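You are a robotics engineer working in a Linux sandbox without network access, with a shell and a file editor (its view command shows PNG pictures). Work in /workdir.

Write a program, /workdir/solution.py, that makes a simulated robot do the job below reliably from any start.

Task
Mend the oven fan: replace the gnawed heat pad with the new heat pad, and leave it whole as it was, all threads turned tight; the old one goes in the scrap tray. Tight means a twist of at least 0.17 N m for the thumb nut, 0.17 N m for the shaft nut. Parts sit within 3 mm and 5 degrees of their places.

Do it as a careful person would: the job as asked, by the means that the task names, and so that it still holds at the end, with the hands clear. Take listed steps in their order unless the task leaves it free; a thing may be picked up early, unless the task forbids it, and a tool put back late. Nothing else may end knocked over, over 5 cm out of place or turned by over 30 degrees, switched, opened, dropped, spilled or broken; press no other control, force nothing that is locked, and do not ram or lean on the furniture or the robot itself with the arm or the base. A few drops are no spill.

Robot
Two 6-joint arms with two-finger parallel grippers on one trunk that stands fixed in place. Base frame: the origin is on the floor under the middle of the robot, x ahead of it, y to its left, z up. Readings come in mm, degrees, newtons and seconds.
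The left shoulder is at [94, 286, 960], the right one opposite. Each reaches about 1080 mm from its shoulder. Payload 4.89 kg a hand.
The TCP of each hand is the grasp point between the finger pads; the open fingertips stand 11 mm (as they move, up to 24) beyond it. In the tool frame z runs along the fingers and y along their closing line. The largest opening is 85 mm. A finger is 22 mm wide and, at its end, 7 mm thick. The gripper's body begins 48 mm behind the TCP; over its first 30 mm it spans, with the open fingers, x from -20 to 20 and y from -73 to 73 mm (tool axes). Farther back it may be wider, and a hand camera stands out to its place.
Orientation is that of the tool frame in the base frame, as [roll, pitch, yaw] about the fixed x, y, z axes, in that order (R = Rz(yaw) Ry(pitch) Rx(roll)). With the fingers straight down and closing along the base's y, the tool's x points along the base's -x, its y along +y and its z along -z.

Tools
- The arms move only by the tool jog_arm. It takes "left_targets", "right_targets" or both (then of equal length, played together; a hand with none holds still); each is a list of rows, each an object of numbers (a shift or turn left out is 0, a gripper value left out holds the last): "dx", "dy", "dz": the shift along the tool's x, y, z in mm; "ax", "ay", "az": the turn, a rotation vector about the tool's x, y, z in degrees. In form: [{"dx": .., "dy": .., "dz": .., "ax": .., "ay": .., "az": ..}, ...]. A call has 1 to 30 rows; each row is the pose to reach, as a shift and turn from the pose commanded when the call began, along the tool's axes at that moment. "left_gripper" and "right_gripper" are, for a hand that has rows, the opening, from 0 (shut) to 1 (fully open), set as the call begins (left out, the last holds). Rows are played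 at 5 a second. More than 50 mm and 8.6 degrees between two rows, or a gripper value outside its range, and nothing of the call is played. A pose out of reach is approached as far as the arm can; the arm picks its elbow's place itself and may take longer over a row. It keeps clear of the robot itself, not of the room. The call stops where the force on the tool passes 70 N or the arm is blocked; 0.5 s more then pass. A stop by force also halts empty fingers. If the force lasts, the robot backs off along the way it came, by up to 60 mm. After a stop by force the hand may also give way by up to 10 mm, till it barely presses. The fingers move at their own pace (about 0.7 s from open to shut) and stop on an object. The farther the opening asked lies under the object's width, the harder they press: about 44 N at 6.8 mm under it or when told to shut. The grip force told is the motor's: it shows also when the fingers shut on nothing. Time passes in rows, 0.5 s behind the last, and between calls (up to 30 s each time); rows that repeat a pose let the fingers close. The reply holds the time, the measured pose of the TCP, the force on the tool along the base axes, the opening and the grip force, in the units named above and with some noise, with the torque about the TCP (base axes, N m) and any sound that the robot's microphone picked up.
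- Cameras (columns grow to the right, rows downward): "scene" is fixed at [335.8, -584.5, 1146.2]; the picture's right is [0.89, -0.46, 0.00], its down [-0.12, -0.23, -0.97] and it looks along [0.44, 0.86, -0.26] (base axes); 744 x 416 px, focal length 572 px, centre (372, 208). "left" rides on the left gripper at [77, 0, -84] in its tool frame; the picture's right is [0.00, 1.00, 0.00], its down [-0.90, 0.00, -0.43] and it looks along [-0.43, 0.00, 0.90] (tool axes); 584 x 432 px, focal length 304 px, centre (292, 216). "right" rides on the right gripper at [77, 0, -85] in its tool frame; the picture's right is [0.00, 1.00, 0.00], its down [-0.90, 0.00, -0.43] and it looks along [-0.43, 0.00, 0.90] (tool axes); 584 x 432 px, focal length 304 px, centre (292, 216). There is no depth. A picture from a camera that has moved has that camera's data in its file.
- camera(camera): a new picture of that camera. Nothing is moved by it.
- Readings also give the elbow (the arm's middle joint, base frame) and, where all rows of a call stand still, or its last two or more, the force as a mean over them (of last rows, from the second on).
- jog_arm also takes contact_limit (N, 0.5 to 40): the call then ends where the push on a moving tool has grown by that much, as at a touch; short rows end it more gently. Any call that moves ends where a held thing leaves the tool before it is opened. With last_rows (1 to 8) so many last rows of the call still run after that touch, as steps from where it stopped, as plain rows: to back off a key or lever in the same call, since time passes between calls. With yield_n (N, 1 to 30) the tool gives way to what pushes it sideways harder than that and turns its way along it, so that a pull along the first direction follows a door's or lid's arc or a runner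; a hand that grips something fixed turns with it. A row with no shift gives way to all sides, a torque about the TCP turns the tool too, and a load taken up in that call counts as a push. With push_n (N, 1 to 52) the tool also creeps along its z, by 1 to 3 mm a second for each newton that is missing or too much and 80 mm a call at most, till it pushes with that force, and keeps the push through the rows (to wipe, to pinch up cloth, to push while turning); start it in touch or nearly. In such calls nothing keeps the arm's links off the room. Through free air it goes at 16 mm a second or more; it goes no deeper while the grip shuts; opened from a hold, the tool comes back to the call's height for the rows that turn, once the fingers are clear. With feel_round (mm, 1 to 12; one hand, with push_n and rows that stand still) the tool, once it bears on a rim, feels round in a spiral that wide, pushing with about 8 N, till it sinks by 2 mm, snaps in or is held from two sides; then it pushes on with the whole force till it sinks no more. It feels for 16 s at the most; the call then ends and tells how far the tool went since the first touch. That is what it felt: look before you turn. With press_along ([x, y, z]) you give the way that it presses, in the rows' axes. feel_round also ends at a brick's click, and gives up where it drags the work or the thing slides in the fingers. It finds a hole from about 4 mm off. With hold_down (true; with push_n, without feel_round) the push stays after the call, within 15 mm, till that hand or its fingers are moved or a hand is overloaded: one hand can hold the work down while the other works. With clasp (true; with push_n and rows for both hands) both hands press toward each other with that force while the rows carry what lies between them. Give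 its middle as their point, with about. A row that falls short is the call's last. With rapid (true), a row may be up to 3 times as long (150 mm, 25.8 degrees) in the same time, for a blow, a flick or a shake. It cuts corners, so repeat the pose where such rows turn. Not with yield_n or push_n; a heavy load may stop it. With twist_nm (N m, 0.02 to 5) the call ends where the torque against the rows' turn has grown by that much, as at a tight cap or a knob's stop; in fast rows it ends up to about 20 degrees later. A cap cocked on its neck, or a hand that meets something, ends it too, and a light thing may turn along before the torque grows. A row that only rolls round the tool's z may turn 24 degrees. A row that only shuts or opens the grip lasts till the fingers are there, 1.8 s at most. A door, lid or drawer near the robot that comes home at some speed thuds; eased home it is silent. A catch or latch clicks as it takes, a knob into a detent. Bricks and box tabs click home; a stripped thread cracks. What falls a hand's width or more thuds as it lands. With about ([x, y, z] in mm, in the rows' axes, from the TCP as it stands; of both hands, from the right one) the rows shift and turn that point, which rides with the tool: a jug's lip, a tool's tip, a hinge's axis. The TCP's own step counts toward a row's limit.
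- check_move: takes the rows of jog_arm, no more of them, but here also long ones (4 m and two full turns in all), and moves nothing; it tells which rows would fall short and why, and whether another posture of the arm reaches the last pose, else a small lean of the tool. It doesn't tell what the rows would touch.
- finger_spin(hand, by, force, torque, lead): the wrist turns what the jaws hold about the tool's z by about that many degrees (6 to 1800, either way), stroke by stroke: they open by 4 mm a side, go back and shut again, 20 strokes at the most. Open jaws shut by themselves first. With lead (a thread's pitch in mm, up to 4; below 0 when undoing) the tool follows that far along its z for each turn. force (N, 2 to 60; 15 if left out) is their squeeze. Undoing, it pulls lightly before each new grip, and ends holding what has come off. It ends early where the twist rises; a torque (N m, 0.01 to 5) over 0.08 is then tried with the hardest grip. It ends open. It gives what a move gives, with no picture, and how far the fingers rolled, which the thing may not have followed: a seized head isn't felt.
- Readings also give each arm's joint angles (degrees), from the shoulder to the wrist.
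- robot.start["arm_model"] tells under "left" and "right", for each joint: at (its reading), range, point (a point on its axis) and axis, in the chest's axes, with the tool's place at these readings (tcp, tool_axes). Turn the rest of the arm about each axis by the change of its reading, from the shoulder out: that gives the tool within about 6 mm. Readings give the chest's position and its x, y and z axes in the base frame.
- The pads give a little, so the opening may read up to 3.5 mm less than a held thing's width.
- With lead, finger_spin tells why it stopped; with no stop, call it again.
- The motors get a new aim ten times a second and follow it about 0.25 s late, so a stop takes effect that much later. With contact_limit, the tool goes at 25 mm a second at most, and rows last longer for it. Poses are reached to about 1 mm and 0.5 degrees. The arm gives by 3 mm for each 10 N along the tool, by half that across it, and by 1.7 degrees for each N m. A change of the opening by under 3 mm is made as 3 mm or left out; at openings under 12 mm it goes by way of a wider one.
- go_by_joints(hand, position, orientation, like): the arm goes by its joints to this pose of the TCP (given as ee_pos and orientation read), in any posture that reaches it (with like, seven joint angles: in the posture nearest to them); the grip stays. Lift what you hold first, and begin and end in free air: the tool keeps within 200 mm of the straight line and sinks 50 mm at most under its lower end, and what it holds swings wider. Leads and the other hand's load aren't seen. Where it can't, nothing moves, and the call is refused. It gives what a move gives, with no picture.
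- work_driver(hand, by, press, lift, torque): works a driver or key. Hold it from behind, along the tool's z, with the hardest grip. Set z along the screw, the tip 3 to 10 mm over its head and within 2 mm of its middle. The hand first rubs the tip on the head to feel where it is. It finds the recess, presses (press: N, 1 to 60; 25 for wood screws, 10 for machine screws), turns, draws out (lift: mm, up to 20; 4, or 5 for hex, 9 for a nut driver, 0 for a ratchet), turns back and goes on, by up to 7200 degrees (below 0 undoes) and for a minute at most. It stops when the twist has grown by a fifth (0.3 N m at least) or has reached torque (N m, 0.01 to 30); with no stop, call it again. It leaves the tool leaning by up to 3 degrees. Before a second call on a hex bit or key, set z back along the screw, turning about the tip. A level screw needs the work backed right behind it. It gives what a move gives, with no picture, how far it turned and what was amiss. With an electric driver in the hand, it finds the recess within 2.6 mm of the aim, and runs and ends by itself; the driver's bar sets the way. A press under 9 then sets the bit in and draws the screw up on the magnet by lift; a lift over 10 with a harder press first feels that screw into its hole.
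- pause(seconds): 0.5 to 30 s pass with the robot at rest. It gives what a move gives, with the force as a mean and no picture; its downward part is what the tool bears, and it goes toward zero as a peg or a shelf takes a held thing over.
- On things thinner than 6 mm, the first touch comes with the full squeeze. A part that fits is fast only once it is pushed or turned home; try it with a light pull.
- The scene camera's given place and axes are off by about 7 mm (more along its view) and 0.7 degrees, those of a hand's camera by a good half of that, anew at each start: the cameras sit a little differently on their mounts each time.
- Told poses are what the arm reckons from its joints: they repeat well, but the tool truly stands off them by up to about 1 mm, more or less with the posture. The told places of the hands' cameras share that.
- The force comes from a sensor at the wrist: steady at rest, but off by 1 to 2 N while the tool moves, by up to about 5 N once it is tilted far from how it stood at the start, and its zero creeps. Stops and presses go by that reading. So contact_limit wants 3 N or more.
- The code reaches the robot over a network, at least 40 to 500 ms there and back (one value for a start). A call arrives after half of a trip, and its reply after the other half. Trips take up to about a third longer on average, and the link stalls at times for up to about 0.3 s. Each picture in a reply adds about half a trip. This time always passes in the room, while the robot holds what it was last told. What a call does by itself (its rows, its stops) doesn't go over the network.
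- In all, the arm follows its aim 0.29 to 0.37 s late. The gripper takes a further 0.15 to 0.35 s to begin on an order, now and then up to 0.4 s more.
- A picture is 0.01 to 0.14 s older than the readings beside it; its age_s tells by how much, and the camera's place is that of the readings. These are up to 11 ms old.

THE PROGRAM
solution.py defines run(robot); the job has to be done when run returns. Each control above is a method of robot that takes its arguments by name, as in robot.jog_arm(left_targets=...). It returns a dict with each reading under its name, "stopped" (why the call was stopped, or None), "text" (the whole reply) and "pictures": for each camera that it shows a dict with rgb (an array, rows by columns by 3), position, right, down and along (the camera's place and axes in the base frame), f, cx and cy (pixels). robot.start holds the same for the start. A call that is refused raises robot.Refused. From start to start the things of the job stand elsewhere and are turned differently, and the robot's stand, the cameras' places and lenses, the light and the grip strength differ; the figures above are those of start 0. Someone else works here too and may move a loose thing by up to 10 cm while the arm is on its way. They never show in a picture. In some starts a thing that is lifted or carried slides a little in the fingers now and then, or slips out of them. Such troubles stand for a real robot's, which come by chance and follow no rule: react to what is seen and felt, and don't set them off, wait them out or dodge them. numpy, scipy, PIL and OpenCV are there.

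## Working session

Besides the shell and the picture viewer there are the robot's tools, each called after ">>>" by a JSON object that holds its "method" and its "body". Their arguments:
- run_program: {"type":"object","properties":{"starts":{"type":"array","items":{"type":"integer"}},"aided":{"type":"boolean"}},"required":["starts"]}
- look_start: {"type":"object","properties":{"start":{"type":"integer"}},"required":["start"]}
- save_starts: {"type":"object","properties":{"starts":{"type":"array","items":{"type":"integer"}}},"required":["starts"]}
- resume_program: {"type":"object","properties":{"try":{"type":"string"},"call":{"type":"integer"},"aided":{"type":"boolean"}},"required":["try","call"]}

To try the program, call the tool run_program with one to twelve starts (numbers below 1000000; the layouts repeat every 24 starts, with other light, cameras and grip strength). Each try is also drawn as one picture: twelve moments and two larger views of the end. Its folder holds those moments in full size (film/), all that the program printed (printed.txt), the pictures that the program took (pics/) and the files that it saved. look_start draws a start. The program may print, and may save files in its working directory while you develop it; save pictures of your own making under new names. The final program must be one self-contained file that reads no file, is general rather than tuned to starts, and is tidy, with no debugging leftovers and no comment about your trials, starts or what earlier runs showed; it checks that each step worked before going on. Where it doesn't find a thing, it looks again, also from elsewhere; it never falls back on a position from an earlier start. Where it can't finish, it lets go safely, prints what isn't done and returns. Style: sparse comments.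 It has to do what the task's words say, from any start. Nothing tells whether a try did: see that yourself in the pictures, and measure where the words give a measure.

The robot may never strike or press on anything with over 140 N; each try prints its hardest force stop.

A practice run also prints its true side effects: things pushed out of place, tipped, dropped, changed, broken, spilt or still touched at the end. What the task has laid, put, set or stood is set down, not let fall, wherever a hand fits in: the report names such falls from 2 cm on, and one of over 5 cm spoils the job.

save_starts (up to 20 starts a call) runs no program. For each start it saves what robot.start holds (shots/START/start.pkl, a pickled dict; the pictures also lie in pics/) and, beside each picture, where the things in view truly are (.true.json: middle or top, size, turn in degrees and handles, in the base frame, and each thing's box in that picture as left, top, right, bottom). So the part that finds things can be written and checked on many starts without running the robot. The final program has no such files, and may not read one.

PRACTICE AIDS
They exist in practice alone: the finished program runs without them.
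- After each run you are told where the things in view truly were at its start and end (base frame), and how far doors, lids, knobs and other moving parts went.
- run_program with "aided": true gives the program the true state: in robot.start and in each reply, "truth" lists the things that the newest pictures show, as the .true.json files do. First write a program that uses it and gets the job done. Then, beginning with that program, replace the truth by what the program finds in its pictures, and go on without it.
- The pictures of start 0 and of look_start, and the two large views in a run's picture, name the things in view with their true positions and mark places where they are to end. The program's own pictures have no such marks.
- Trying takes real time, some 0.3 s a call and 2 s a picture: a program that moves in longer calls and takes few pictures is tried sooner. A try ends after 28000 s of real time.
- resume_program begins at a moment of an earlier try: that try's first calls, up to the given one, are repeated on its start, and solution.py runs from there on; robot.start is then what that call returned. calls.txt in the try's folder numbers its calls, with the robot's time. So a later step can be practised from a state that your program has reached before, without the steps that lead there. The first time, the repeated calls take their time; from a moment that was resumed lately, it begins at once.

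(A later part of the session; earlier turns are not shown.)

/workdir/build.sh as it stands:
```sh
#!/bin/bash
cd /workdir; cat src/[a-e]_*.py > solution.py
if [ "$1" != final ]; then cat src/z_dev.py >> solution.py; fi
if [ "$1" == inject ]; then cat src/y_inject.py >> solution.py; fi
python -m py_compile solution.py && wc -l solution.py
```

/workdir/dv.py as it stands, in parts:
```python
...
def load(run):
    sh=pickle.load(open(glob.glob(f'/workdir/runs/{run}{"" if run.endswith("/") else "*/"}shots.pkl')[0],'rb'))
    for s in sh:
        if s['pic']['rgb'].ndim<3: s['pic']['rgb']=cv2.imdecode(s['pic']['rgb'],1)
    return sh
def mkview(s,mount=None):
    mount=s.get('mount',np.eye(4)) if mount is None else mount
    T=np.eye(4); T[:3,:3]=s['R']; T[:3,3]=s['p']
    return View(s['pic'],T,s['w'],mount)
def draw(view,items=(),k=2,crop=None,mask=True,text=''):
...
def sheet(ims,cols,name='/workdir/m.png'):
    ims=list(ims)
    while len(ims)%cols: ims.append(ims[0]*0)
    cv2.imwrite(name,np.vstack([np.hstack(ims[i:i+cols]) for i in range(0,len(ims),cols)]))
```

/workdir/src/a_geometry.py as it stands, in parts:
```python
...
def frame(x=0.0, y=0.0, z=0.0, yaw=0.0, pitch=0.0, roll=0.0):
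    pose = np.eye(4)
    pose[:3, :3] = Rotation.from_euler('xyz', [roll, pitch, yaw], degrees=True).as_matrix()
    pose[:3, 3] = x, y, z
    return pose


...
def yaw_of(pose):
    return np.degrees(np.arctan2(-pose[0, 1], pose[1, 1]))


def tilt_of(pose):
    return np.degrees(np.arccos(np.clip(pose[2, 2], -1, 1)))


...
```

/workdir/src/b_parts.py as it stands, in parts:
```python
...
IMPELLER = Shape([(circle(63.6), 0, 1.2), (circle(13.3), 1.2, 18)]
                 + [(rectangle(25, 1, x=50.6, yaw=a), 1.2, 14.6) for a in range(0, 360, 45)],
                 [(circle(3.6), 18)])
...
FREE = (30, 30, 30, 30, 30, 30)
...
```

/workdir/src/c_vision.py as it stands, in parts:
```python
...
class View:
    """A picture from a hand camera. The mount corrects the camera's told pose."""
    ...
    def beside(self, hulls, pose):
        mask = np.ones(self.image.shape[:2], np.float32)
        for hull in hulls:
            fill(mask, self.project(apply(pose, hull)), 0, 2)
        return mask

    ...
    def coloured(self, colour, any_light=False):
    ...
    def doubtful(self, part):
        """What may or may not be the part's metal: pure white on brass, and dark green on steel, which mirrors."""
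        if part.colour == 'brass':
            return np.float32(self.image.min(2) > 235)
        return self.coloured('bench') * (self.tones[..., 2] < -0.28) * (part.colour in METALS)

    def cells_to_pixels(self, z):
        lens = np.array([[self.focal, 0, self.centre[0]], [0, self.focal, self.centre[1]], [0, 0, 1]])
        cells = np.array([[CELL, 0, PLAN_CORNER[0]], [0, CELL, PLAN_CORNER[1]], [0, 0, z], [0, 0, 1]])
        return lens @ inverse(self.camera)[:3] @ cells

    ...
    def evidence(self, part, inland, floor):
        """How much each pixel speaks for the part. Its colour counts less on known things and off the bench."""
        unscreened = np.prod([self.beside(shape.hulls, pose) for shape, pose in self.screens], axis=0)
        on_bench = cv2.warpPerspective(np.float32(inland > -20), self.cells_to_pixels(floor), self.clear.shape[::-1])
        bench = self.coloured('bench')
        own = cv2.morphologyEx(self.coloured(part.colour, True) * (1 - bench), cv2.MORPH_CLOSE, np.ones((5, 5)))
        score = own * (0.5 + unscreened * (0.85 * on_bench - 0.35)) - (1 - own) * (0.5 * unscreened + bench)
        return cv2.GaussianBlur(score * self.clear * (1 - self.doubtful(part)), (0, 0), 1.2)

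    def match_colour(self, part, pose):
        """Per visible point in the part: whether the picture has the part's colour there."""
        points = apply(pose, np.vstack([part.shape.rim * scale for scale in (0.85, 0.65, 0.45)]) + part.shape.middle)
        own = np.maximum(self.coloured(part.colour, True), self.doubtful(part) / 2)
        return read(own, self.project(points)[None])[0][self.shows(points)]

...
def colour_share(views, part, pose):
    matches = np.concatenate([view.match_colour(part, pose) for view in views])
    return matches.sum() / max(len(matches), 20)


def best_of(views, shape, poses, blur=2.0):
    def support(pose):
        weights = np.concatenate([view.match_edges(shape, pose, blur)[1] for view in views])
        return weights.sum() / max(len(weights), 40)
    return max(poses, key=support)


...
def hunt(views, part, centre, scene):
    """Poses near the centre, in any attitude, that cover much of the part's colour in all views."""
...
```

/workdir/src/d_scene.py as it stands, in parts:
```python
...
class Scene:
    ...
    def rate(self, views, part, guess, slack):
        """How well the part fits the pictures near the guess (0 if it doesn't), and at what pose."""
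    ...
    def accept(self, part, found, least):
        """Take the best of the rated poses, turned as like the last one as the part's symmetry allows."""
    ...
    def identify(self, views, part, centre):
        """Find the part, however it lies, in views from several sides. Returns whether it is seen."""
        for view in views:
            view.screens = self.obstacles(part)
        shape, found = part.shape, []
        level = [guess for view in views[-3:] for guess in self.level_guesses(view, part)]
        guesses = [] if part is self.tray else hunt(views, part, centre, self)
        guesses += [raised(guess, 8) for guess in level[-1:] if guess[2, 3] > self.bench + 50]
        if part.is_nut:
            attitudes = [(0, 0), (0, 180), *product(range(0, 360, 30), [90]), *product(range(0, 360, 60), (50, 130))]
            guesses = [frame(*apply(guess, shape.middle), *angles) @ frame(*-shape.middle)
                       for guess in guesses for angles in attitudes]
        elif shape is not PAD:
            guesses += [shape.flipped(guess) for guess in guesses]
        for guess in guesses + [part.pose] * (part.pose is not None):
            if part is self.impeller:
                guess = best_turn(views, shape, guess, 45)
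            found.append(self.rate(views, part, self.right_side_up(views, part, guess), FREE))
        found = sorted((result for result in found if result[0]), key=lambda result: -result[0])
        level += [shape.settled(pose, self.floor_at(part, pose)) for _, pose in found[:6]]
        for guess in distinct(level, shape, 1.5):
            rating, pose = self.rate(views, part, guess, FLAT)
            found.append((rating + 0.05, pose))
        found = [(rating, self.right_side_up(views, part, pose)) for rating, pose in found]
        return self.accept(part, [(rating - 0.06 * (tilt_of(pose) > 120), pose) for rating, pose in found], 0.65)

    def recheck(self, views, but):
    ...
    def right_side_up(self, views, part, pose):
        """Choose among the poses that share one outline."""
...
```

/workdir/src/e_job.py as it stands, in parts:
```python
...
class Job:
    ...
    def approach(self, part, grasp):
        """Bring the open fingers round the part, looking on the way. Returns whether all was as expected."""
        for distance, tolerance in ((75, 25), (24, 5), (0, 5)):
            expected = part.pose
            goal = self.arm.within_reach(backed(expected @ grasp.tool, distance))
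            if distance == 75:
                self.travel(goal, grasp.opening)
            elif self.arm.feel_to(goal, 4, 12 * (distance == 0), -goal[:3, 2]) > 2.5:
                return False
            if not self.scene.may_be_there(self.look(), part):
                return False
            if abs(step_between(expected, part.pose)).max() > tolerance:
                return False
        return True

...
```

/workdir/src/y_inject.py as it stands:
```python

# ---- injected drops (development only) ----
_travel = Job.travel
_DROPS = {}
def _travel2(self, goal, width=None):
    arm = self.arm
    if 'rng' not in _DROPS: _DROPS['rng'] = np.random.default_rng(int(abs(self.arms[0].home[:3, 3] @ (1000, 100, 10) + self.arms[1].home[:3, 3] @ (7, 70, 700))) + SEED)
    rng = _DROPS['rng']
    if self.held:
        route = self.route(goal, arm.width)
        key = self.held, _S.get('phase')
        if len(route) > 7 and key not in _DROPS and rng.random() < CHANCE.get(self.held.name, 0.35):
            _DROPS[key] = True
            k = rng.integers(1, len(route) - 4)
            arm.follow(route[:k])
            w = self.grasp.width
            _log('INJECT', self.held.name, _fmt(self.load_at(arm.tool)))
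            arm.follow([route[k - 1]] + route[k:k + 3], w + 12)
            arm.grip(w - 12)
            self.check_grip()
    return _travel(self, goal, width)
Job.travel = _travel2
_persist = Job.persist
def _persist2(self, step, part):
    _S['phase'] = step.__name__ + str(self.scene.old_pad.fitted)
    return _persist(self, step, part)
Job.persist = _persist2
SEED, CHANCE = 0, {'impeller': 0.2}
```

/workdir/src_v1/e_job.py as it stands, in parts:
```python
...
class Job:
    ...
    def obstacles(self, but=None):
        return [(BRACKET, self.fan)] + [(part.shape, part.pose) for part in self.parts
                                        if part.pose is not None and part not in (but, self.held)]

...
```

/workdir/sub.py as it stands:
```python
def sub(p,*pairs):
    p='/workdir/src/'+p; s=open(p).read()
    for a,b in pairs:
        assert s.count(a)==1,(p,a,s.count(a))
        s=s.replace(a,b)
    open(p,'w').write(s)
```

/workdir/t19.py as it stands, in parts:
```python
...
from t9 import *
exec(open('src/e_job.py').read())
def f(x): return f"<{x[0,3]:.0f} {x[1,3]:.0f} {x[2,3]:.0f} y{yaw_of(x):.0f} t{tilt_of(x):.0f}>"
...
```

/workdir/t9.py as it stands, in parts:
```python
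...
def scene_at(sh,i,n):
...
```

```bash
cd /workdir && cut -c1-210 runs/035_start38/log.txt
```

```text
    0.0 #1    search impeller
  513.5 #7      identify (view1 view2 view3) impeller <924.4 449.5 758.1 y-71.3 t180.0> -> True <924.6 449.6 756.8 y-91.4 t179.9> 1.10 
  536.5 #15     identify (view4 view5 view6 view7) impeller <924.6 449.6 756.8 y-91.4 t179.9> -> True <924.5 449.5 757.1 y-69.7 t179.9> 1.04 
  536.5 #15   remove impeller
  536.5 #15     pick impeller None
  536.5 #15       choose_grasp impeller None () -> <25.8 -62.4 -13.4 y22.5 t54.0> w1/22 
  547.8 #17       locate view8 impeller -> True <923.8 449.6 757.1 y-70.8 t179.9> 0.98 
  551.6 #19       locate view9 impeller -> True <924.4 449.0 757.1 y-70.7 t179.9> 0.92 
  557.9 #23       locate view10 impeller -> True <924.3 449.6 757.1 y-70.8 t179.9> 0.98 
  557.9 #23       search impeller
  572.0 #29         identify (view11 view12 view13) impeller <924.3 449.6 757.1 y-70.8 t179.9> -> True <924.6 449.7 758.1 y-87.8 t180.0> 1.13 
  594.5 #37         identify (view14 view15 view16 view17) impeller <924.6 449.7 758.1 y-87.8 t180.0> -> True <924.5 449.5 757.2 y-69.6 t179.8> 1.03 
  594.5 #37       choose_grasp impeller None (<857.0 452.0 770.6 y-92.2 t126.1>) -> <25.8 -62.4 -13.4 y-157.5 t54.0> w1/22 
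  610.9 #40       locate view18 impeller -> True <923.8 449.0 757.2 y-71.0 t179.8> 0.96 
  614.9 #42       locate view19 impeller -> True <924.0 448.8 757.2 y-71.2 t179.8> 0.88 
  620.9 #46       locate view20 impeller -> True <923.9 449.2 757.2 y-71.1 t179.8> 0.97 
  620.9 #46       search impeller
  640.0 #53         identify (view21 view22 view23) impeller <923.9 449.2 757.2 y-71.1 t179.8> -> True <924.5 449.4 758.1 y-67.5 t180.0> 1.14 
  662.4 #61         identify (view24 view25 view26 view27) impeller <924.5 449.4 758.1 y-67.5 t180.0> -> True <924.5 449.5 757.1 y110.3 t179.9> 1.04 
  662.4 #61       choose_grasp impeller None (<857.0 452.0 770.6 y-92.2 t126.1> <857.0 451.9 770.6 y87.7 t126.1>) -> <-25.8 62.4 -13.4 y-157.5 t54.0> w1/22 
  673.1 #63       locate view28 impeller -> True <924.3 449.4 757.1 y109.1 t179.9> 0.97 
  676.9 #65       locate view29 impeller -> True <924.4 449.3 757.1 y109.3 t179.9> 0.92 
  683.1 #69       locate view30 impeller -> True <924.3 449.4 757.1 y109.2 t179.9> 0.98 
  683.1 #69       search impeller
  697.1 #75         identify (view31 view32 view33) impeller <924.3 449.4 757.1 y109.2 t179.9> -> True <924.7 449.6 758.1 y-116.8 t180.0> 1.14 
  718.8 #83         identify (view34 view35 view36 view37) impeller <924.7 449.6 758.1 y-116.8 t180.0> -> True <924.5 449.5 757.1 y-114.7 t179.9> 1.04 
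  718.8 #83       choose_grasp impeller None (<857.0 452.0 770.6 y-92.2 t126.1> <857.0 451.9 770.6 y87.7 t126.1> <857.1 452.1 770.5 y-92.3 t126.1>) -> <-25.8 -62.4 -13.4 y157.5 t54.0> w1/22 
  734.2 #86       locate view38 impeller -> True <924.0 449.2 757.1 y-116.0 t179.9> 0.97 
  738.1 #88       locate view39 impeller -> True <923.9 449.0 757.1 y-116.1 t179.9> 0.90 
  744.2 #92       locate view40 impeller -> True <923.9 449.1 757.1 y-116.1 t179.9> 0.97 
  744.2 #92       search impeller
  763.0 #99         identify (view41 view42 view43) impeller <923.9 449.1 757.1 y-116.1 t179.9> -> True <924.7 449.7 758.1 y-131.3 t180.0> 1.12 
  785.8 #107        identify (view44 view45 view46 view47) impeller <924.7 449.7 758.1 y-131.3 t180.0> -> True <924.5 449.4 757.3 y110.2 t179.9> 1.06 
  785.8 #107      choose_grasp impeller None (<857.0 452.0 770.6 y-92.2 t126.1> <857.0 451.9 770.6 y87.7 t126.1> <857.1 452.1 770.5 y-92.3 t126.1> <857.0 452.0 770.5 y87.8 t126.1>) -> <-25.8 62.4 -13.4 y-157.5 
  797.6 #109      locate view48 impeller -> True <924.5 449.5 757.3 y109.2 t179.9> 0.98 
  801.5 #111      locate view49 impeller -> True <924.6 449.3 757.3 y109.3 t179.9> 0.92 
  805.1 #113      locate view50 impeller -> True <924.7 449.2 757.3 y109.2 t179.9> 0.89 
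  805.1 #113      pry_up impeller <-25.8 62.4 -13.4 y-157.5 t54.0> w1/22
  813.8 #115        take impeller <915.8 449.8 808.3 y113.9 t143.9> 1 -> None [ -0.     0.6  -74.95  88.74  17.65 -17.65] w1.9 
  813.8 #115    park impeller
  813.8 #115      choose_spot impeller () -> <727.7 567.6 765.4 y112.1 t23.5> 
  813.8 #115      set_down <727.7 567.6 765.4 y112.1 t23.5>
  813.8 #115        carry 39 high 38 rows, swing -102 107
  824.4 #118        check_hold -> True [  1.59   0.24 -80.39  88.74  17.99 -18.68] <729.4 572.8 800.8 y110.9 t23.2> T[731.0, 572.0, 809.0] y70.0 t24 z[767.0, 850.0]
  830.4 #120        release
  833.7 #122        search impeller
  854.0 #129          identify (view52 view53 view54) impeller <727.9 567.1 765.4 y112.1 t0.0> -> True <724.9 563.1 740.1 y114.3 t0.0> 1.10 T[725.0, 562.0, 749.0] y69.0 t0 z[740.0, 758.0]
  878.6 #137          identify (view55 view56 view57 view58) impeller <724.9 563.1 740.1 y114.3 t0.0> -> True <725.0 562.9 740.1 y114.4 t0.0> 1.08 T[725.0, 562.0, 749.0] y69.0 t0 z[740.0, 758.0]
  878.6 #137  withdraw
  897.1 #140  cpu 101
```

```bash
cd /workdir && grep -E '#(16|18|20|21|22|41|43|64|66|110|112|114) ' runs/035_start38/moves.txt | cut -c1-300; grep -E '#(19|21|23|24) ' runs/034_start33/moves.txt | cut -c1-300; cat sm.py; python sm.py 035_start38 3 1 8 9 10 48 49 50
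```

```text
  547.8 #16 jog_arm n=11 [-127.83 -108.48   55.05  -52.43   15.05  -29.53] {'left_gripper': 0.25882352941176473} [796.1, 454.6, 814.7] [125.9, 0.1, 87.9] [-0.3, -1.3, 1.4] [0.23, 0.02, 0.16] 22.9 
  551.6 #18 jog_arm n=12 [ 1.72 -0.33 50.59  0.06 -0.88  0.69] {'contact_limit': 4} [837.4, 454.8, 784.3] [125.9, 0.2, 86.8] [0.0, -1.0, 1.3] [0.2, 0.05, 0.12] 22.9 
  555.0 #20 jog_arm n=10 [-0.81  0.37 24.34  0.06  0.11  0.01] {'contact_limit': 4} [854.3, 453.4, 774.5] [126.2, 0.1, 86.8] [-0.6, -1.0, 4.3] [0.19, 0.23, 0.11] 22.9 stopped in row 10 (left hand): the force on the tool changed by as much as was asked; the commanded pose now lies on the row's line, 
  556.1 #21 jog_arm n=1 [0. 0. 0. 0. 0. 0.] {'left_gripper': 0.25882352941176473} [853.6, 453.1, 774.5] [126.3, -0.4, 86.8] [-0.6, -1.4, 5.1] [0.27, 0.33, 0.18] 22.9 
  557.9 #22 jog_arm n=4 [  0.     0.   -70.41  -0.    -0.    -0.  ] {} [797.2, 456.0, 814.7] [125.9, -0.3, 86.9] [-0.6, -0.9, 1.2] [0.19, -0.02, 0.11] 22.9 
  614.9 #41 jog_arm n=12 [-1.5   0.16 50.42 -0.02  1.1   0.85] {'contact_limit': 4} [836.8, 454.6, 784.6] [-126.0, 0.1, -93.2] [-0.2, -0.9, 0.8] [0.17, -0.04, 0.11] 22.0 
  618.0 #43 jog_arm n=10 [ 0.01 -0.21 24.23 -0.02  0.28  0.21] {'contact_limit': 4} [852.5, 453.3, 774.5] [-126.2, 0.1, -93.7] [0.1, -0.6, 1.3] [0.16, 0.02, 0.07] 22.0 stopped in row 9 (left hand): the force on the tool changed by as much as was asked; the commanded pose now lies on the row's line, 
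  676.9 #64 jog_arm n=12 [ 1.63 -0.19 51.02  0.03 -0.94  0.63] {'contact_limit': 4} [837.6, 455.0, 784.3] [126.1, -0.2, 86.7] [-0.2, -0.7, 1.6] [0.17, 0.06, 0.08] 21.7 
  680.2 #66 jog_arm n=10 [-0.41  0.12 23.97  0.01  0.08 -0.11] {'contact_limit': 4} [854.4, 453.7, 774.0] [126.4, -0.2, 86.6] [-0.8, -1.5, 4.3] [0.17, 0.23, 0.14] 21.7 stopped in row 10 (left hand): the force on the tool changed by as much as was asked; the commanded pose now lies on the row's line,
  801.5 #110 jog_arm n=12 [ 1.69  0.05 50.96 -0.04 -0.89  0.64] {'contact_limit': 4} [837.9, 454.2, 784.9] [126.2, -0.1, 86.8] [-0.1, -1.3, 2.0] [0.23, 0.12, 0.16] 22.3 
  805.1 #112 jog_arm n=10 [-0.26  0.06 24.11 -0.04  0.07 -0.06] {'contact_limit': 4} [856.3, 453.1, 773.3] [126.6, -0.2, 86.8] [0.2, -1.5, 1.6] [0.2, 0.06, 0.16] 22.3 stopped in row 10 (left hand): the force on the tool changed by as much as was asked; the commanded pose now lies on the row's line, 
  807.4 #114 jog_arm n=1 [0. 0. 0. 0. 0. 0.] {'left_gripper': 0.0} [855.4, 453.2, 773.9] [125.2, -0.3, 86.6] [-1.2, -1.4, 5.7] [0.27, -0.32, 0.13] 6.8 
  331.9 #19 jog_arm n=11 [-0.62  1.06 49.25  0.03  0.33  0.24] {'contact_limit': 4} [753.4, 523.7, 785.6] [-126.1, 0.0, -79.6] [-1.9, 2.1, -1.0] [-0.31, -0.28, -0.21] 22.2 
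  334.9 #21 jog_arm n=10 [-0.06 -0.49 24.59  0.03  0.02  0.01] {'contact_limit': 4} [773.4, 526.8, 771.7] [-126.1, 0.0, -80.1] [-2.0, 1.8, -0.7] [-0.29, -0.24, -0.21] 22.2 
  336.8 #23 jog_arm n=1 [0. 0. 0. 0. 0. 0.] {'left_gripper': 0.0} [773.3, 526.6, 773.7] [-125.1, 0.2, -80.2] [-1.9, 1.8, 2.0] [-0.13, -0.73, -0.27] 7.4 
  342.8 #24 jog_arm n=27 [ -0.   -64.7  -47.06  -0.    -0.     0.  ] {'contact_limit': 20} [773.9, 527.2, 851.8] [-126.2, 0.0, -80.1] [-1.3, 1.4, -2.6] [-0.27, -0.18, -0.15] 2.0 
from dv import *
# sm.py run cols scale idx... : saved views with the believed poses drawn in
sh=load(sys.argv[1]); cols=int(sys.argv[2]); sc=float(sys.argv[3]); idx=[]
for a in sys.argv[4:]:
    idx+=list(range(len(sh)))[slice(*[int(x) if x else None for x in a.split(':')])] if ':' in a else [int(a)]
SH=[SHAFT_NUT,IMPELLER,THUMB_NUT,THUMB_NUT,PLATE,PAD,PAD,TRAY]; ims=[]
for i in idx or range(len(sh)):
    s=sh[i]; v=mkview(s); it=[]
    if os.environ.get('O') and s.get('held') is not None: it=[(SH[s['held']],v.tool@s['hold'])]
    ims.append(draw(v,it,sc,mask=False,text=f"{i} {s['tag']}"))
sheet(ims,cols)
```

View /workdir/m.png

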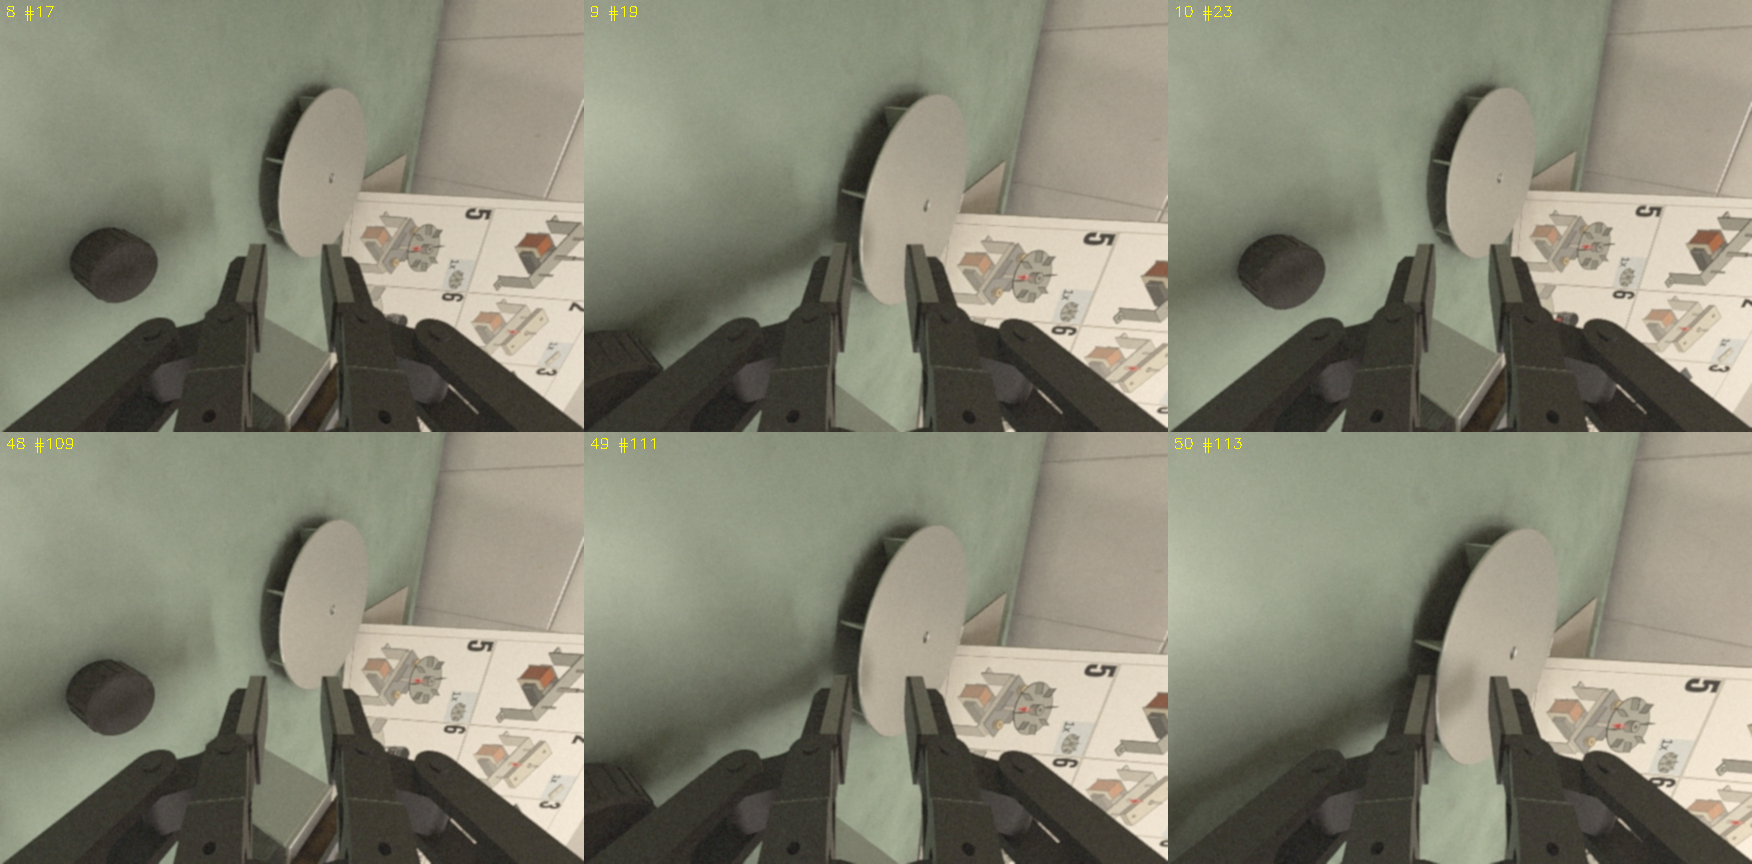

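```bash
cd /workdir && python - <<'EOF'
from sub import sub
sub('e_job.py',
('''        for distance, tolerance in ((75, 25), (24, 5), (0, 5)):
''','''        play = 2.5 if grasp.lined_up is None else 6
        for distance, tolerance in ((75, 25), (24, 5), (0, 5)):
'''),
('-goal[:3, 2]) > 2.5:\n                return False','-goal[:3, 2]) > play:\n                return False'))
EOF
cat > t25.py <<'EOF'
from t9 import *
sh=load('031_start38/'); p=np.load('imp38.npy')
def f(x): return f"<{x[0,3]:.1f} {x[1,3]:.1f} {x[2,3]:.1f} y{yaw_of(x):.0f} t{tilt_of(x):.0f}>"
ims=[]
for i in (25,32):
    sc=scene_at(sh,i,3); part=sc.impeller; part.fitted=False
    views=[mkview(sh[k]) for k in (i,i+1,i+2)]
    for v in views: v.screens=sc.obstacles(part)
    print('true',f(p),sc.rate(views,part,p,FREE)[0],[round(colour_share([v],part,p),2) for v in views])
    gs=hunt(views,part,frame(818,330,0),sc); print([f(g) for g in gs])
    if i==25:
      for v in views: ims.append(draw(v,[(IMPELLER,p)],2,(500,420)))
      for v in views:
        e=v.evidence(part,sc.inland,sc.bench); im0=v.image; v.image=np.dstack([np.clip(-e,0,1)*170,np.clip(e,0,1)*255,e*0]).astype(np.float32); ims.append(draw(v,[(IMPELLER,p)],2,(500,420))); v.image=im0
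sheet(ims,3)
EOF
python t25.py
```

```text
true <775.8 362.2 799.3 y164 t72> 0.7645924875103526 [np.float32(0.79), np.float32(0.81), np.float32(0.94)]
['<798.3 329.9 826.4 y-163 t41>', '<783.4 341.3 801.0 y144 t51>', '<792.4 332.6 788.9 y-91 t155>', '<782.6 343.0 808.6 y5 t127>', '<797.1 318.7 820.0 y-122 t141>', '<794.1 318.8 828.2 y123 t43>']
true <775.8 362.2 799.3 y164 t72> 0.7579004434430826 [np.float32(1.0), np.float32(0.79), np.float32(0.46)]
['<1038.6 317.9 803.6 y-175 t85>', '<791.3 300.1 773.8 y141 t159>', '<1033.3 295.4 805.0 y174 t86>', '<1038.0 301.9 802.8 y1 t96>', '<1037.4 310.3 806.2 y166 t94>', '<1039.9 316.8 814.1 y-13 t91>']
```

View /workdir/m.png

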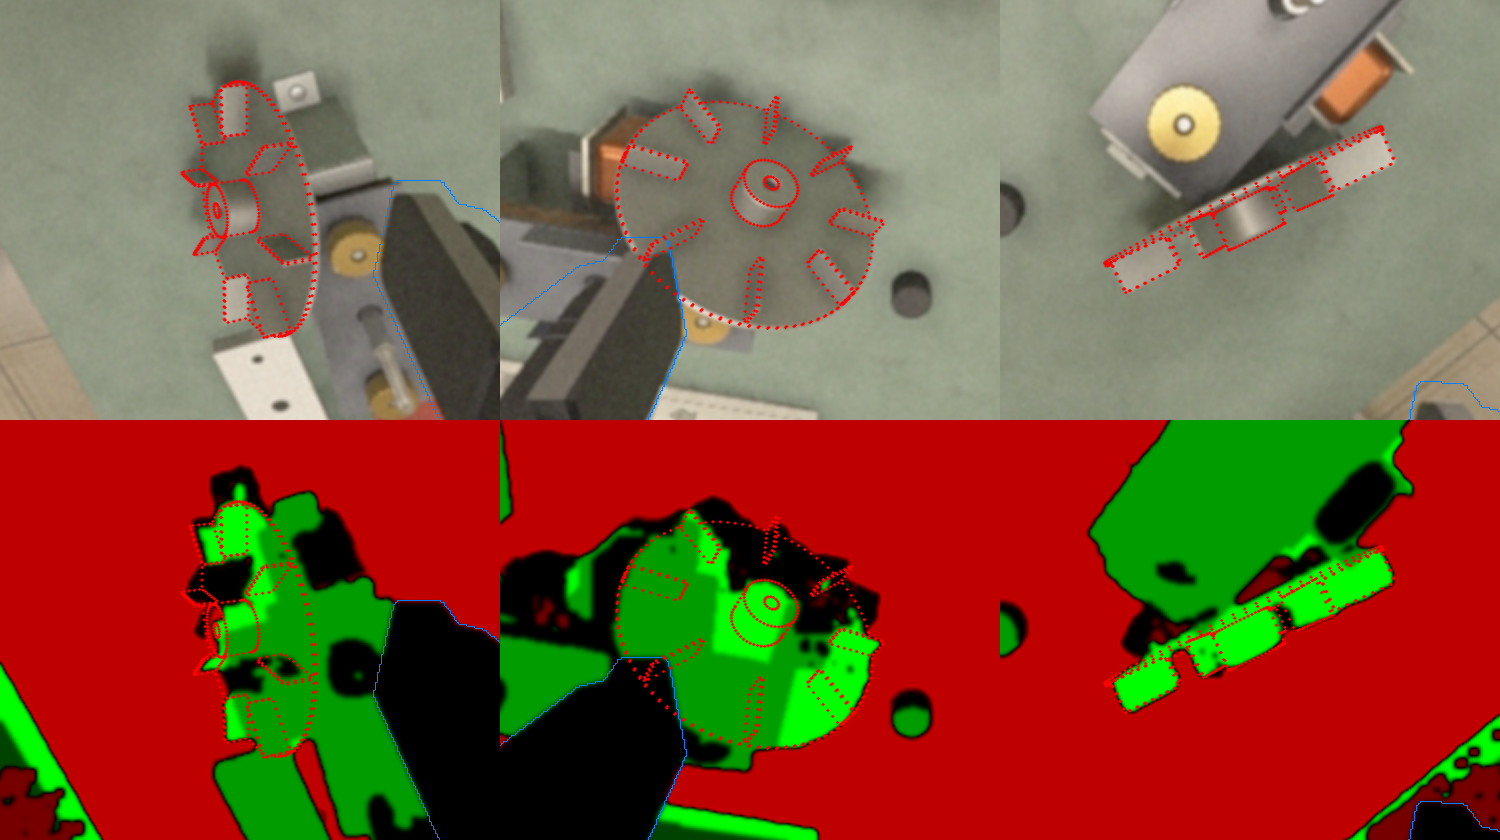

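```bash
cd /workdir && cat > t26.py <<'EOF'
from t9 import *
sh=load('031_start38/'); p=np.load('imp38.npy')
def f(x): return f"<{x[0,3]:.0f} {x[1,3]:.0f} {x[2,3]:.0f} t{tilt_of(x):.0f}>"
def mk(w,off):
    def evidence(self, part, inland, floor):
        unscreened = np.prod([self.beside(shape.hulls, pose) for shape, pose in self.screens], axis=0)
        on_bench = cv2.warpPerspective(np.float32(inland > -20), self.cells_to_pixels(floor), self.clear.shape[::-1])
        bench = self.coloured('bench')
        own = cv2.morphologyEx(self.coloured(part.colour, True) * (1 - bench), cv2.MORPH_CLOSE, np.ones((5, 5)))
        score = own * (w + unscreened * ((1-off) * on_bench +off- w)) - (1 - own) * (0.5 * unscreened + bench)
        return cv2.GaussianBlur(score * self.clear * (1 - self.doubtful(part)), (0, 0), 1.2)
    return evidence
for w,off in ((0.5,.15),(0.3,.1),(0.15,.05),(0.05,.0)):
  View.evidence=mk(w,off)
  for i in (25,32):
    sc=scene_at(sh,i,3); part=sc.impeller; part.fitted=False
    views=[mkview(sh[k]) for k in (i,i+1,i+2)]
    for v in views: v.screens=sc.obstacles(part)
    gs=hunt(views,part,frame(818,330,0),sc); print(w,i,[f(g) for g in gs])
    part.pose=None; ok=sc.identify(views,part,frame(818,330,0)); print('   ->',ok,[(round(float(r),2),f(q)) for r,q in sorted(sc.found,key=lambda x:-x[0])[:3]])
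EOF
python t26.py
```

```text
0.5 25 ['<798 330 826 t41>', '<783 341 801 t51>', '<792 333 789 t155>', '<783 343 809 t127>', '<797 319 820 t141>', '<794 319 828 t43>']
   -> True [(0.69, '<1158 359 741 t0>'), (0.05, '<818 297 851 t0>'), (0.05, '<1024 359 741 t0>')]
0.5 32 ['<1039 318 804 t85>', '<791 300 774 t159>', '<1033 295 805 t86>', '<1038 302 803 t96>', '<1037 310 806 t94>', '<1040 317 814 t91>']
   -> False [(0.05, '<818 298 851 t0>')]
0.3 25 ['<784 340 803 t51>', '<776 360 810 t81>', '<783 346 801 t57>', '<775 360 808 t81>', '<796 330 836 t133>', '<794 358 825 t130>']
   -> True [(0.76, '<776 362 799 t73>'), (0.73, '<776 362 799 t74>'), (0.69, '<1158 359 741 t0>')]
0.3 32 ['<1040 323 803 t96>', '<1036 308 804 t86>', '<1040 318 816 t90>', '<1036 302 810 t88>', '<1030 281 805 t95>', '<1032 289 808 t94>']
   -> False [(0.05, '<818 298 851 t0>')]
0.15 25 ['<775 360 811 t98>', '<775 360 809 t82>', '<775 363 802 t82>', '<782 346 804 t60>', '<776 361 802 t70>', '<778 355 801 t121>']
   -> True [(0.76, '<776 362 799 t72>'), (0.74, '<776 362 800 t73>'), (0.71, '<776 362 800 t74>')]
0.15 32 ['<1040 320 803 t96>', '<1037 305 804 t94>', '<1038 320 808 t85>', '<1040 322 815 t90>', '<1031 292 806 t86>', '<1035 301 811 t89>']
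   -> False [(0.05, '<818 298 851 t0>')]
0.05 25 ['<774 360 810 t98>', '<775 361 809 t80>', '<775 363 800 t81>', '<773 364 800 t98>', '<779 360 799 t111>', '<952 354 813 t103>']
   -> True [(0.76, '<776 362 799 t73>'), (0.76, '<776 362 799 t73>'), (0.69, '<1158 359 741 t0>')]
0.05 32 ['<1037 313 805 t85>', '<1039 315 807 t94>', '<1036 304 803 t94>', '<1036 324 804 t99>', '<1037 321 809 t96>', '<1035 302 802 t97>']
   -> False [(0.05, '<818 298 851 t0>')]
```

```bash
cd /workdir && python - <<'EOF'
from sub import sub
sub('c_vision.py',
('own * (0.5 + unscreened * (0.85 * on_bench - 0.35))','own * (0.25 + unscreened * (0.9 * on_bench - 0.15))'))
sub('d_scene.py',
('''        found = [(rating, self.right_side_up(views, part, pose)) for rating, pose in found]
        return self.accept(part, [(rating - 0.06 * (tilt_of(pose) > 120), pose) for rating, pose in found], 0.65)
''','''        found = [(rating, self.right_side_up(views, part, pose)) for rating, pose in found]
        return self.accept(part, [(rating - doubt(views, part, pose), pose) for rating, pose in found], 0.65)
'''))
sub('c_vision.py',
('''def best_of(views''','''def doubt(views, part, pose):
    """What speaks against a pose: that it is upside down, or that only one view shows it."""
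    witnesses = sum(len(view.match_colour(part, pose)) > 40 for view in views)
    return 0.06 * (tilt_of(pose) > 120) + 0.1 * (witnesses < 2)


def best_of(views'''))
EOF
cp reg23.txt reg23_old.txt; (nohup python t23.py 027 028 030 031 > reg23.txt 2>&1; python t9.py "(0,2,4)" $(cut -d' ' -f1 base9.txt | grep 020 | uniq) > new9.txt 2>&1 &) > /dev/null 2>&1 &
./build.sh inject; tail -1 src/y_inject.py
```

```text
1884 solution.py
SEED, CHANCE = 0, {'impeller': 0.2}
```

>>> {"method": "run_program", "body": {"starts": [29,37,30,38,42,43], "aided": true}}

```text
start 29: the program ran to its end; ended at 1218 s after 556 calls; force stops 0; side effects: none; picture: runs/036_start29/film.png
truly, at the start (base frame, mm): new heat pad middle [709.0, 42.0, 746.0], turned 53.0 degrees; clamp plate middle [818.0, 347.0, 831.0], turned -90.0 degrees; fan impeller middle [818.0, 347.0, 859.0], turned -90.0 degrees; thumb nut middle [818.0, 399.0, 833.0], turned -90.0 degrees; thumb nut middle [818.0, 295.0, 833.0], turned -90.0 degrees; shaft nut middle [818.0, 347.0, 877.0], turned -90.0 degrees; gnawed heat pad middle [818.0, 347.0, 816.0], turned -90.0 degrees; scrap tray top [854.0, 130.0, 744.0], turned -85.0 degrees
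truly, at the end (base frame, mm): new heat pad middle [818.0, 347.0, 816.0], turned 90.0 degrees; clamp plate middle [818.0, 347.0, 831.0], turned -90.0 degrees; fan impeller middle [818.0, 347.0, 859.0], turned -90.0 degrees; thumb nut middle [818.0, 295.0, 833.0], turned 109.0 degrees; shaft nut middle [818.0, 347.0, 877.0], turned 126.0 degrees; gnawed heat pad middle [852.0, 132.0, 750.0], turned -85.0 degrees; scrap tray top [854.0, 130.0, 744.0], turned -85.0 degrees; scrap tray middle [854.0, 130.0, 752.0], turned -85.0 degrees
The heat pad is replaced and the fan is whole again.

start 37: the program ran to its end; ended at 1502 s after 579 calls; force stops 0; side effects: none; picture: runs/036_start37/film.png
truly, at the start (base frame, mm): new heat pad middle [756.0, 203.0, 746.0], turned 3.0 degrees; clamp plate middle [868.0, 297.0, 831.0], turned -90.0 degrees; fan impeller middle [868.0, 297.0, 859.0], turned -90.0 degrees; thumb nut middle [868.0, 349.0, 833.0], turned -90.0 degrees; thumb nut middle [868.0, 245.0, 833.0], turned -90.0 degrees; shaft nut middle [868.0, 297.0, 877.0], turned -90.0 degrees; gnawed heat pad middle [868.0, 297.0, 816.0], turned -90.0 degrees; scrap tray top [782.0, 49.0, 744.0], turned -16.0 degrees
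truly, at the end (base frame, mm): new heat pad middle [868.0, 297.0, 816.0], turned 90.0 degrees; clamp plate middle [869.0, 297.0, 831.0], turned -90.0 degrees; fan impeller middle [868.0, 297.0, 859.0], turned -90.0 degrees; thumb nut middle [868.0, 245.0, 833.0], turned 71.0 degrees; shaft nut middle [868.0, 297.0, 877.0], turned 117.0 degrees; gnawed heat pad middle [780.0, 50.0, 750.0], turned 164.0 degrees; scrap tray top [782.0, 49.0, 744.0], turned -16.0 degrees; scrap tray middle [782.0, 49.0, 752.0], turned -16.0 degrees
The heat pad is replaced and the fan is whole again.

start 30: the program ran to its end; ended at 2214 s after 893 calls; force stops 0; side effects: none; picture: runs/036_start30/film.png
truly, at the start (base frame, mm): new heat pad middle [727.0, -40.0, 746.0], turned 40.0 degrees; clamp plate middle [818.0, 247.0, 831.0], turned -90.0 degrees; fan impeller middle [818.0, 247.0, 859.0], turned -90.0 degrees; thumb nut middle [818.0, 299.0, 833.0], turned -90.0 degrees; thumb nut middle [818.0, 195.0, 833.0], turned -90.0 degrees; shaft nut middle [818.0, 247.0, 877.0], turned -90.0 degrees; gnawed heat pad middle [818.0, 247.0, 816.0], turned -90.0 degrees; scrap tray top [912.0, 83.0, 744.0], turned -98.0 degrees
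truly, at the end (base frame, mm): new heat pad middle [818.0, 247.0, 816.0], turned 90.0 degrees; clamp plate middle [819.0, 247.0, 831.0], turned -90.0 degrees; fan impeller middle [818.0, 247.0, 859.0], turned -90.0 degrees; thumb nut middle [818.0, 195.0, 833.0], turned 72.0 degrees; shaft nut middle [818.0, 247.0, 877.0], turned 113.0 degrees; gnawed heat pad middle [913.0, 83.0, 750.0], turned -98.0 degrees; scrap tray top [913.0, 83.0, 744.0], turned -98.0 degrees; scrap tray middle [913.0, 83.0, 752.0], turned -98.0 degrees
The heat pad is replaced and the fan is whole again.

start 38: the program ran to its end; ended at 1395 s after 561 calls; force stops 0; side effects: none; picture: runs/036_start38/film.png
truly, at the start (base frame, mm): new heat pad middle [748.0, 146.0, 746.0], turned 94.0 degrees; clamp plate middle [818.0, 297.0, 831.0], turned -90.0 degrees; fan impeller middle [818.0, 297.0, 859.0], turned -90.0 degrees; thumb nut middle [818.0, 245.0, 833.0], turned -90.0 degrees; shaft nut middle [818.0, 297.0, 877.0], turned -90.0 degrees; gnawed heat pad middle [818.0, 297.0, 816.0], turned -90.0 degrees; scrap tray top [871.0, 67.0, 744.0], turned -90.0 degrees
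truly, at the end (base frame, mm): new heat pad middle [817.0, 296.0, 816.0], turned 90.0 degrees; clamp plate middle [818.0, 297.0, 831.0], turned -90.0 degrees; fan impeller middle [818.0, 297.0, 859.0], turned 0.0 degrees; thumb nut middle [818.0, 245.0, 833.0], turned 65.0 degrees; shaft nut middle [818.0, 297.0, 877.0], turned 145.0 degrees; gnawed heat pad middle [870.0, 66.0, 750.0], turned -90.0 degrees; scrap tray middle [871.0, 67.0, 752.0], turned -90.0 degrees
The heat pad is replaced and the fan is whole again.

start 42: the program ran to its end; ended at 1399 s after 587 calls; force stops 0; side effects: none; picture: runs/036_start42/film.png
truly, at the start (base frame, mm): new heat pad middle [756.0, 77.0, 746.0], turned -109.0 degrees; clamp plate middle [868.0, 247.0, 831.0], turned -90.0 degrees; fan impeller middle [868.0, 247.0, 859.0], turned -90.0 degrees; thumb nut middle [868.0, 299.0, 833.0], turned -90.0 degrees; thumb nut middle [868.0, 195.0, 833.0], turned -90.0 degrees; shaft nut middle [868.0, 247.0, 877.0], turned -90.0 degrees; gnawed heat pad middle [868.0, 247.0, 816.0], turned -90.0 degrees; scrap tray top [931.0, -8.0, 744.0], turned -64.0 degrees
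truly, at the end (base frame, mm): new heat pad middle [868.0, 247.0, 816.0], turned -90.0 degrees; clamp plate middle [869.0, 247.0, 831.0], turned -90.0 degrees; fan impeller middle [868.0, 247.0, 859.0], turned -90.0 degrees; thumb nut middle [868.0, 195.0, 833.0], turned 133.0 degrees; shaft nut middle [868.0, 247.0, 877.0], turned 153.0 degrees; gnawed heat pad middle [924.0, -1.0, 750.0], turned -65.0 degrees; scrap tray top [931.0, -8.0, 744.0], turned -64.0 degrees
The heat pad is replaced and the fan is whole again.

start 43: the program ran to its end; ended at 348 s after 131 calls; force stops 0; side effects: fan rotor on the floor; picture: runs/036_start43/film.png
truly, at the start (base frame, mm): new heat pad middle [796.0, 186.0, 746.0], turned 44.0 degrees; clamp plate middle [918.0, 347.0, 831.0], turned -90.0 degrees; fan impeller middle [918.0, 347.0, 859.0], turned -90.0 degrees; thumb nut middle [918.0, 399.0, 833.0], turned -90.0 degrees; thumb nut middle [918.0, 295.0, 833.0], turned -90.0 degrees; shaft nut middle [918.0, 347.0, 877.0], turned -90.0 degrees; gnawed heat pad middle [918.0, 347.0, 816.0], turned -90.0 degrees; scrap tray top [992.0, 116.0, 744.0], turned -65.0 degrees
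truly, at the end (base frame, mm): new heat pad middle [796.0, 186.0, 746.0], turned 44.0 degrees; clamp plate middle [918.0, 347.0, 831.0], turned -90.0 degrees; fan impeller middle [605.0, 443.0, 9.0], turned -96.0 degrees; thumb nut middle [918.0, 399.0, 833.0], turned -90.0 degrees; thumb nut middle [918.0, 295.0, 833.0], turned -90.0 degrees; shaft nut middle [873.0, 512.0, 749.0], turned 148.0 degrees; gnawed heat pad middle [918.0, 347.0, 816.0], turned -90.0 degrees; scrap tray middle [992.0, 116.0, 752.0], turned -65.0 degrees
Stopped: the impeller is not to be seen. Not done: take off the impeller; measure the studs; take off the thumb nut; take off the thumb nut; take off the clamp plate; put the gnawed pad in the tray; fit the new pad; fit the clamp plate; fit the thumb nut; fit the thumb nut; fit the impeller; fit the shaft nut.
```

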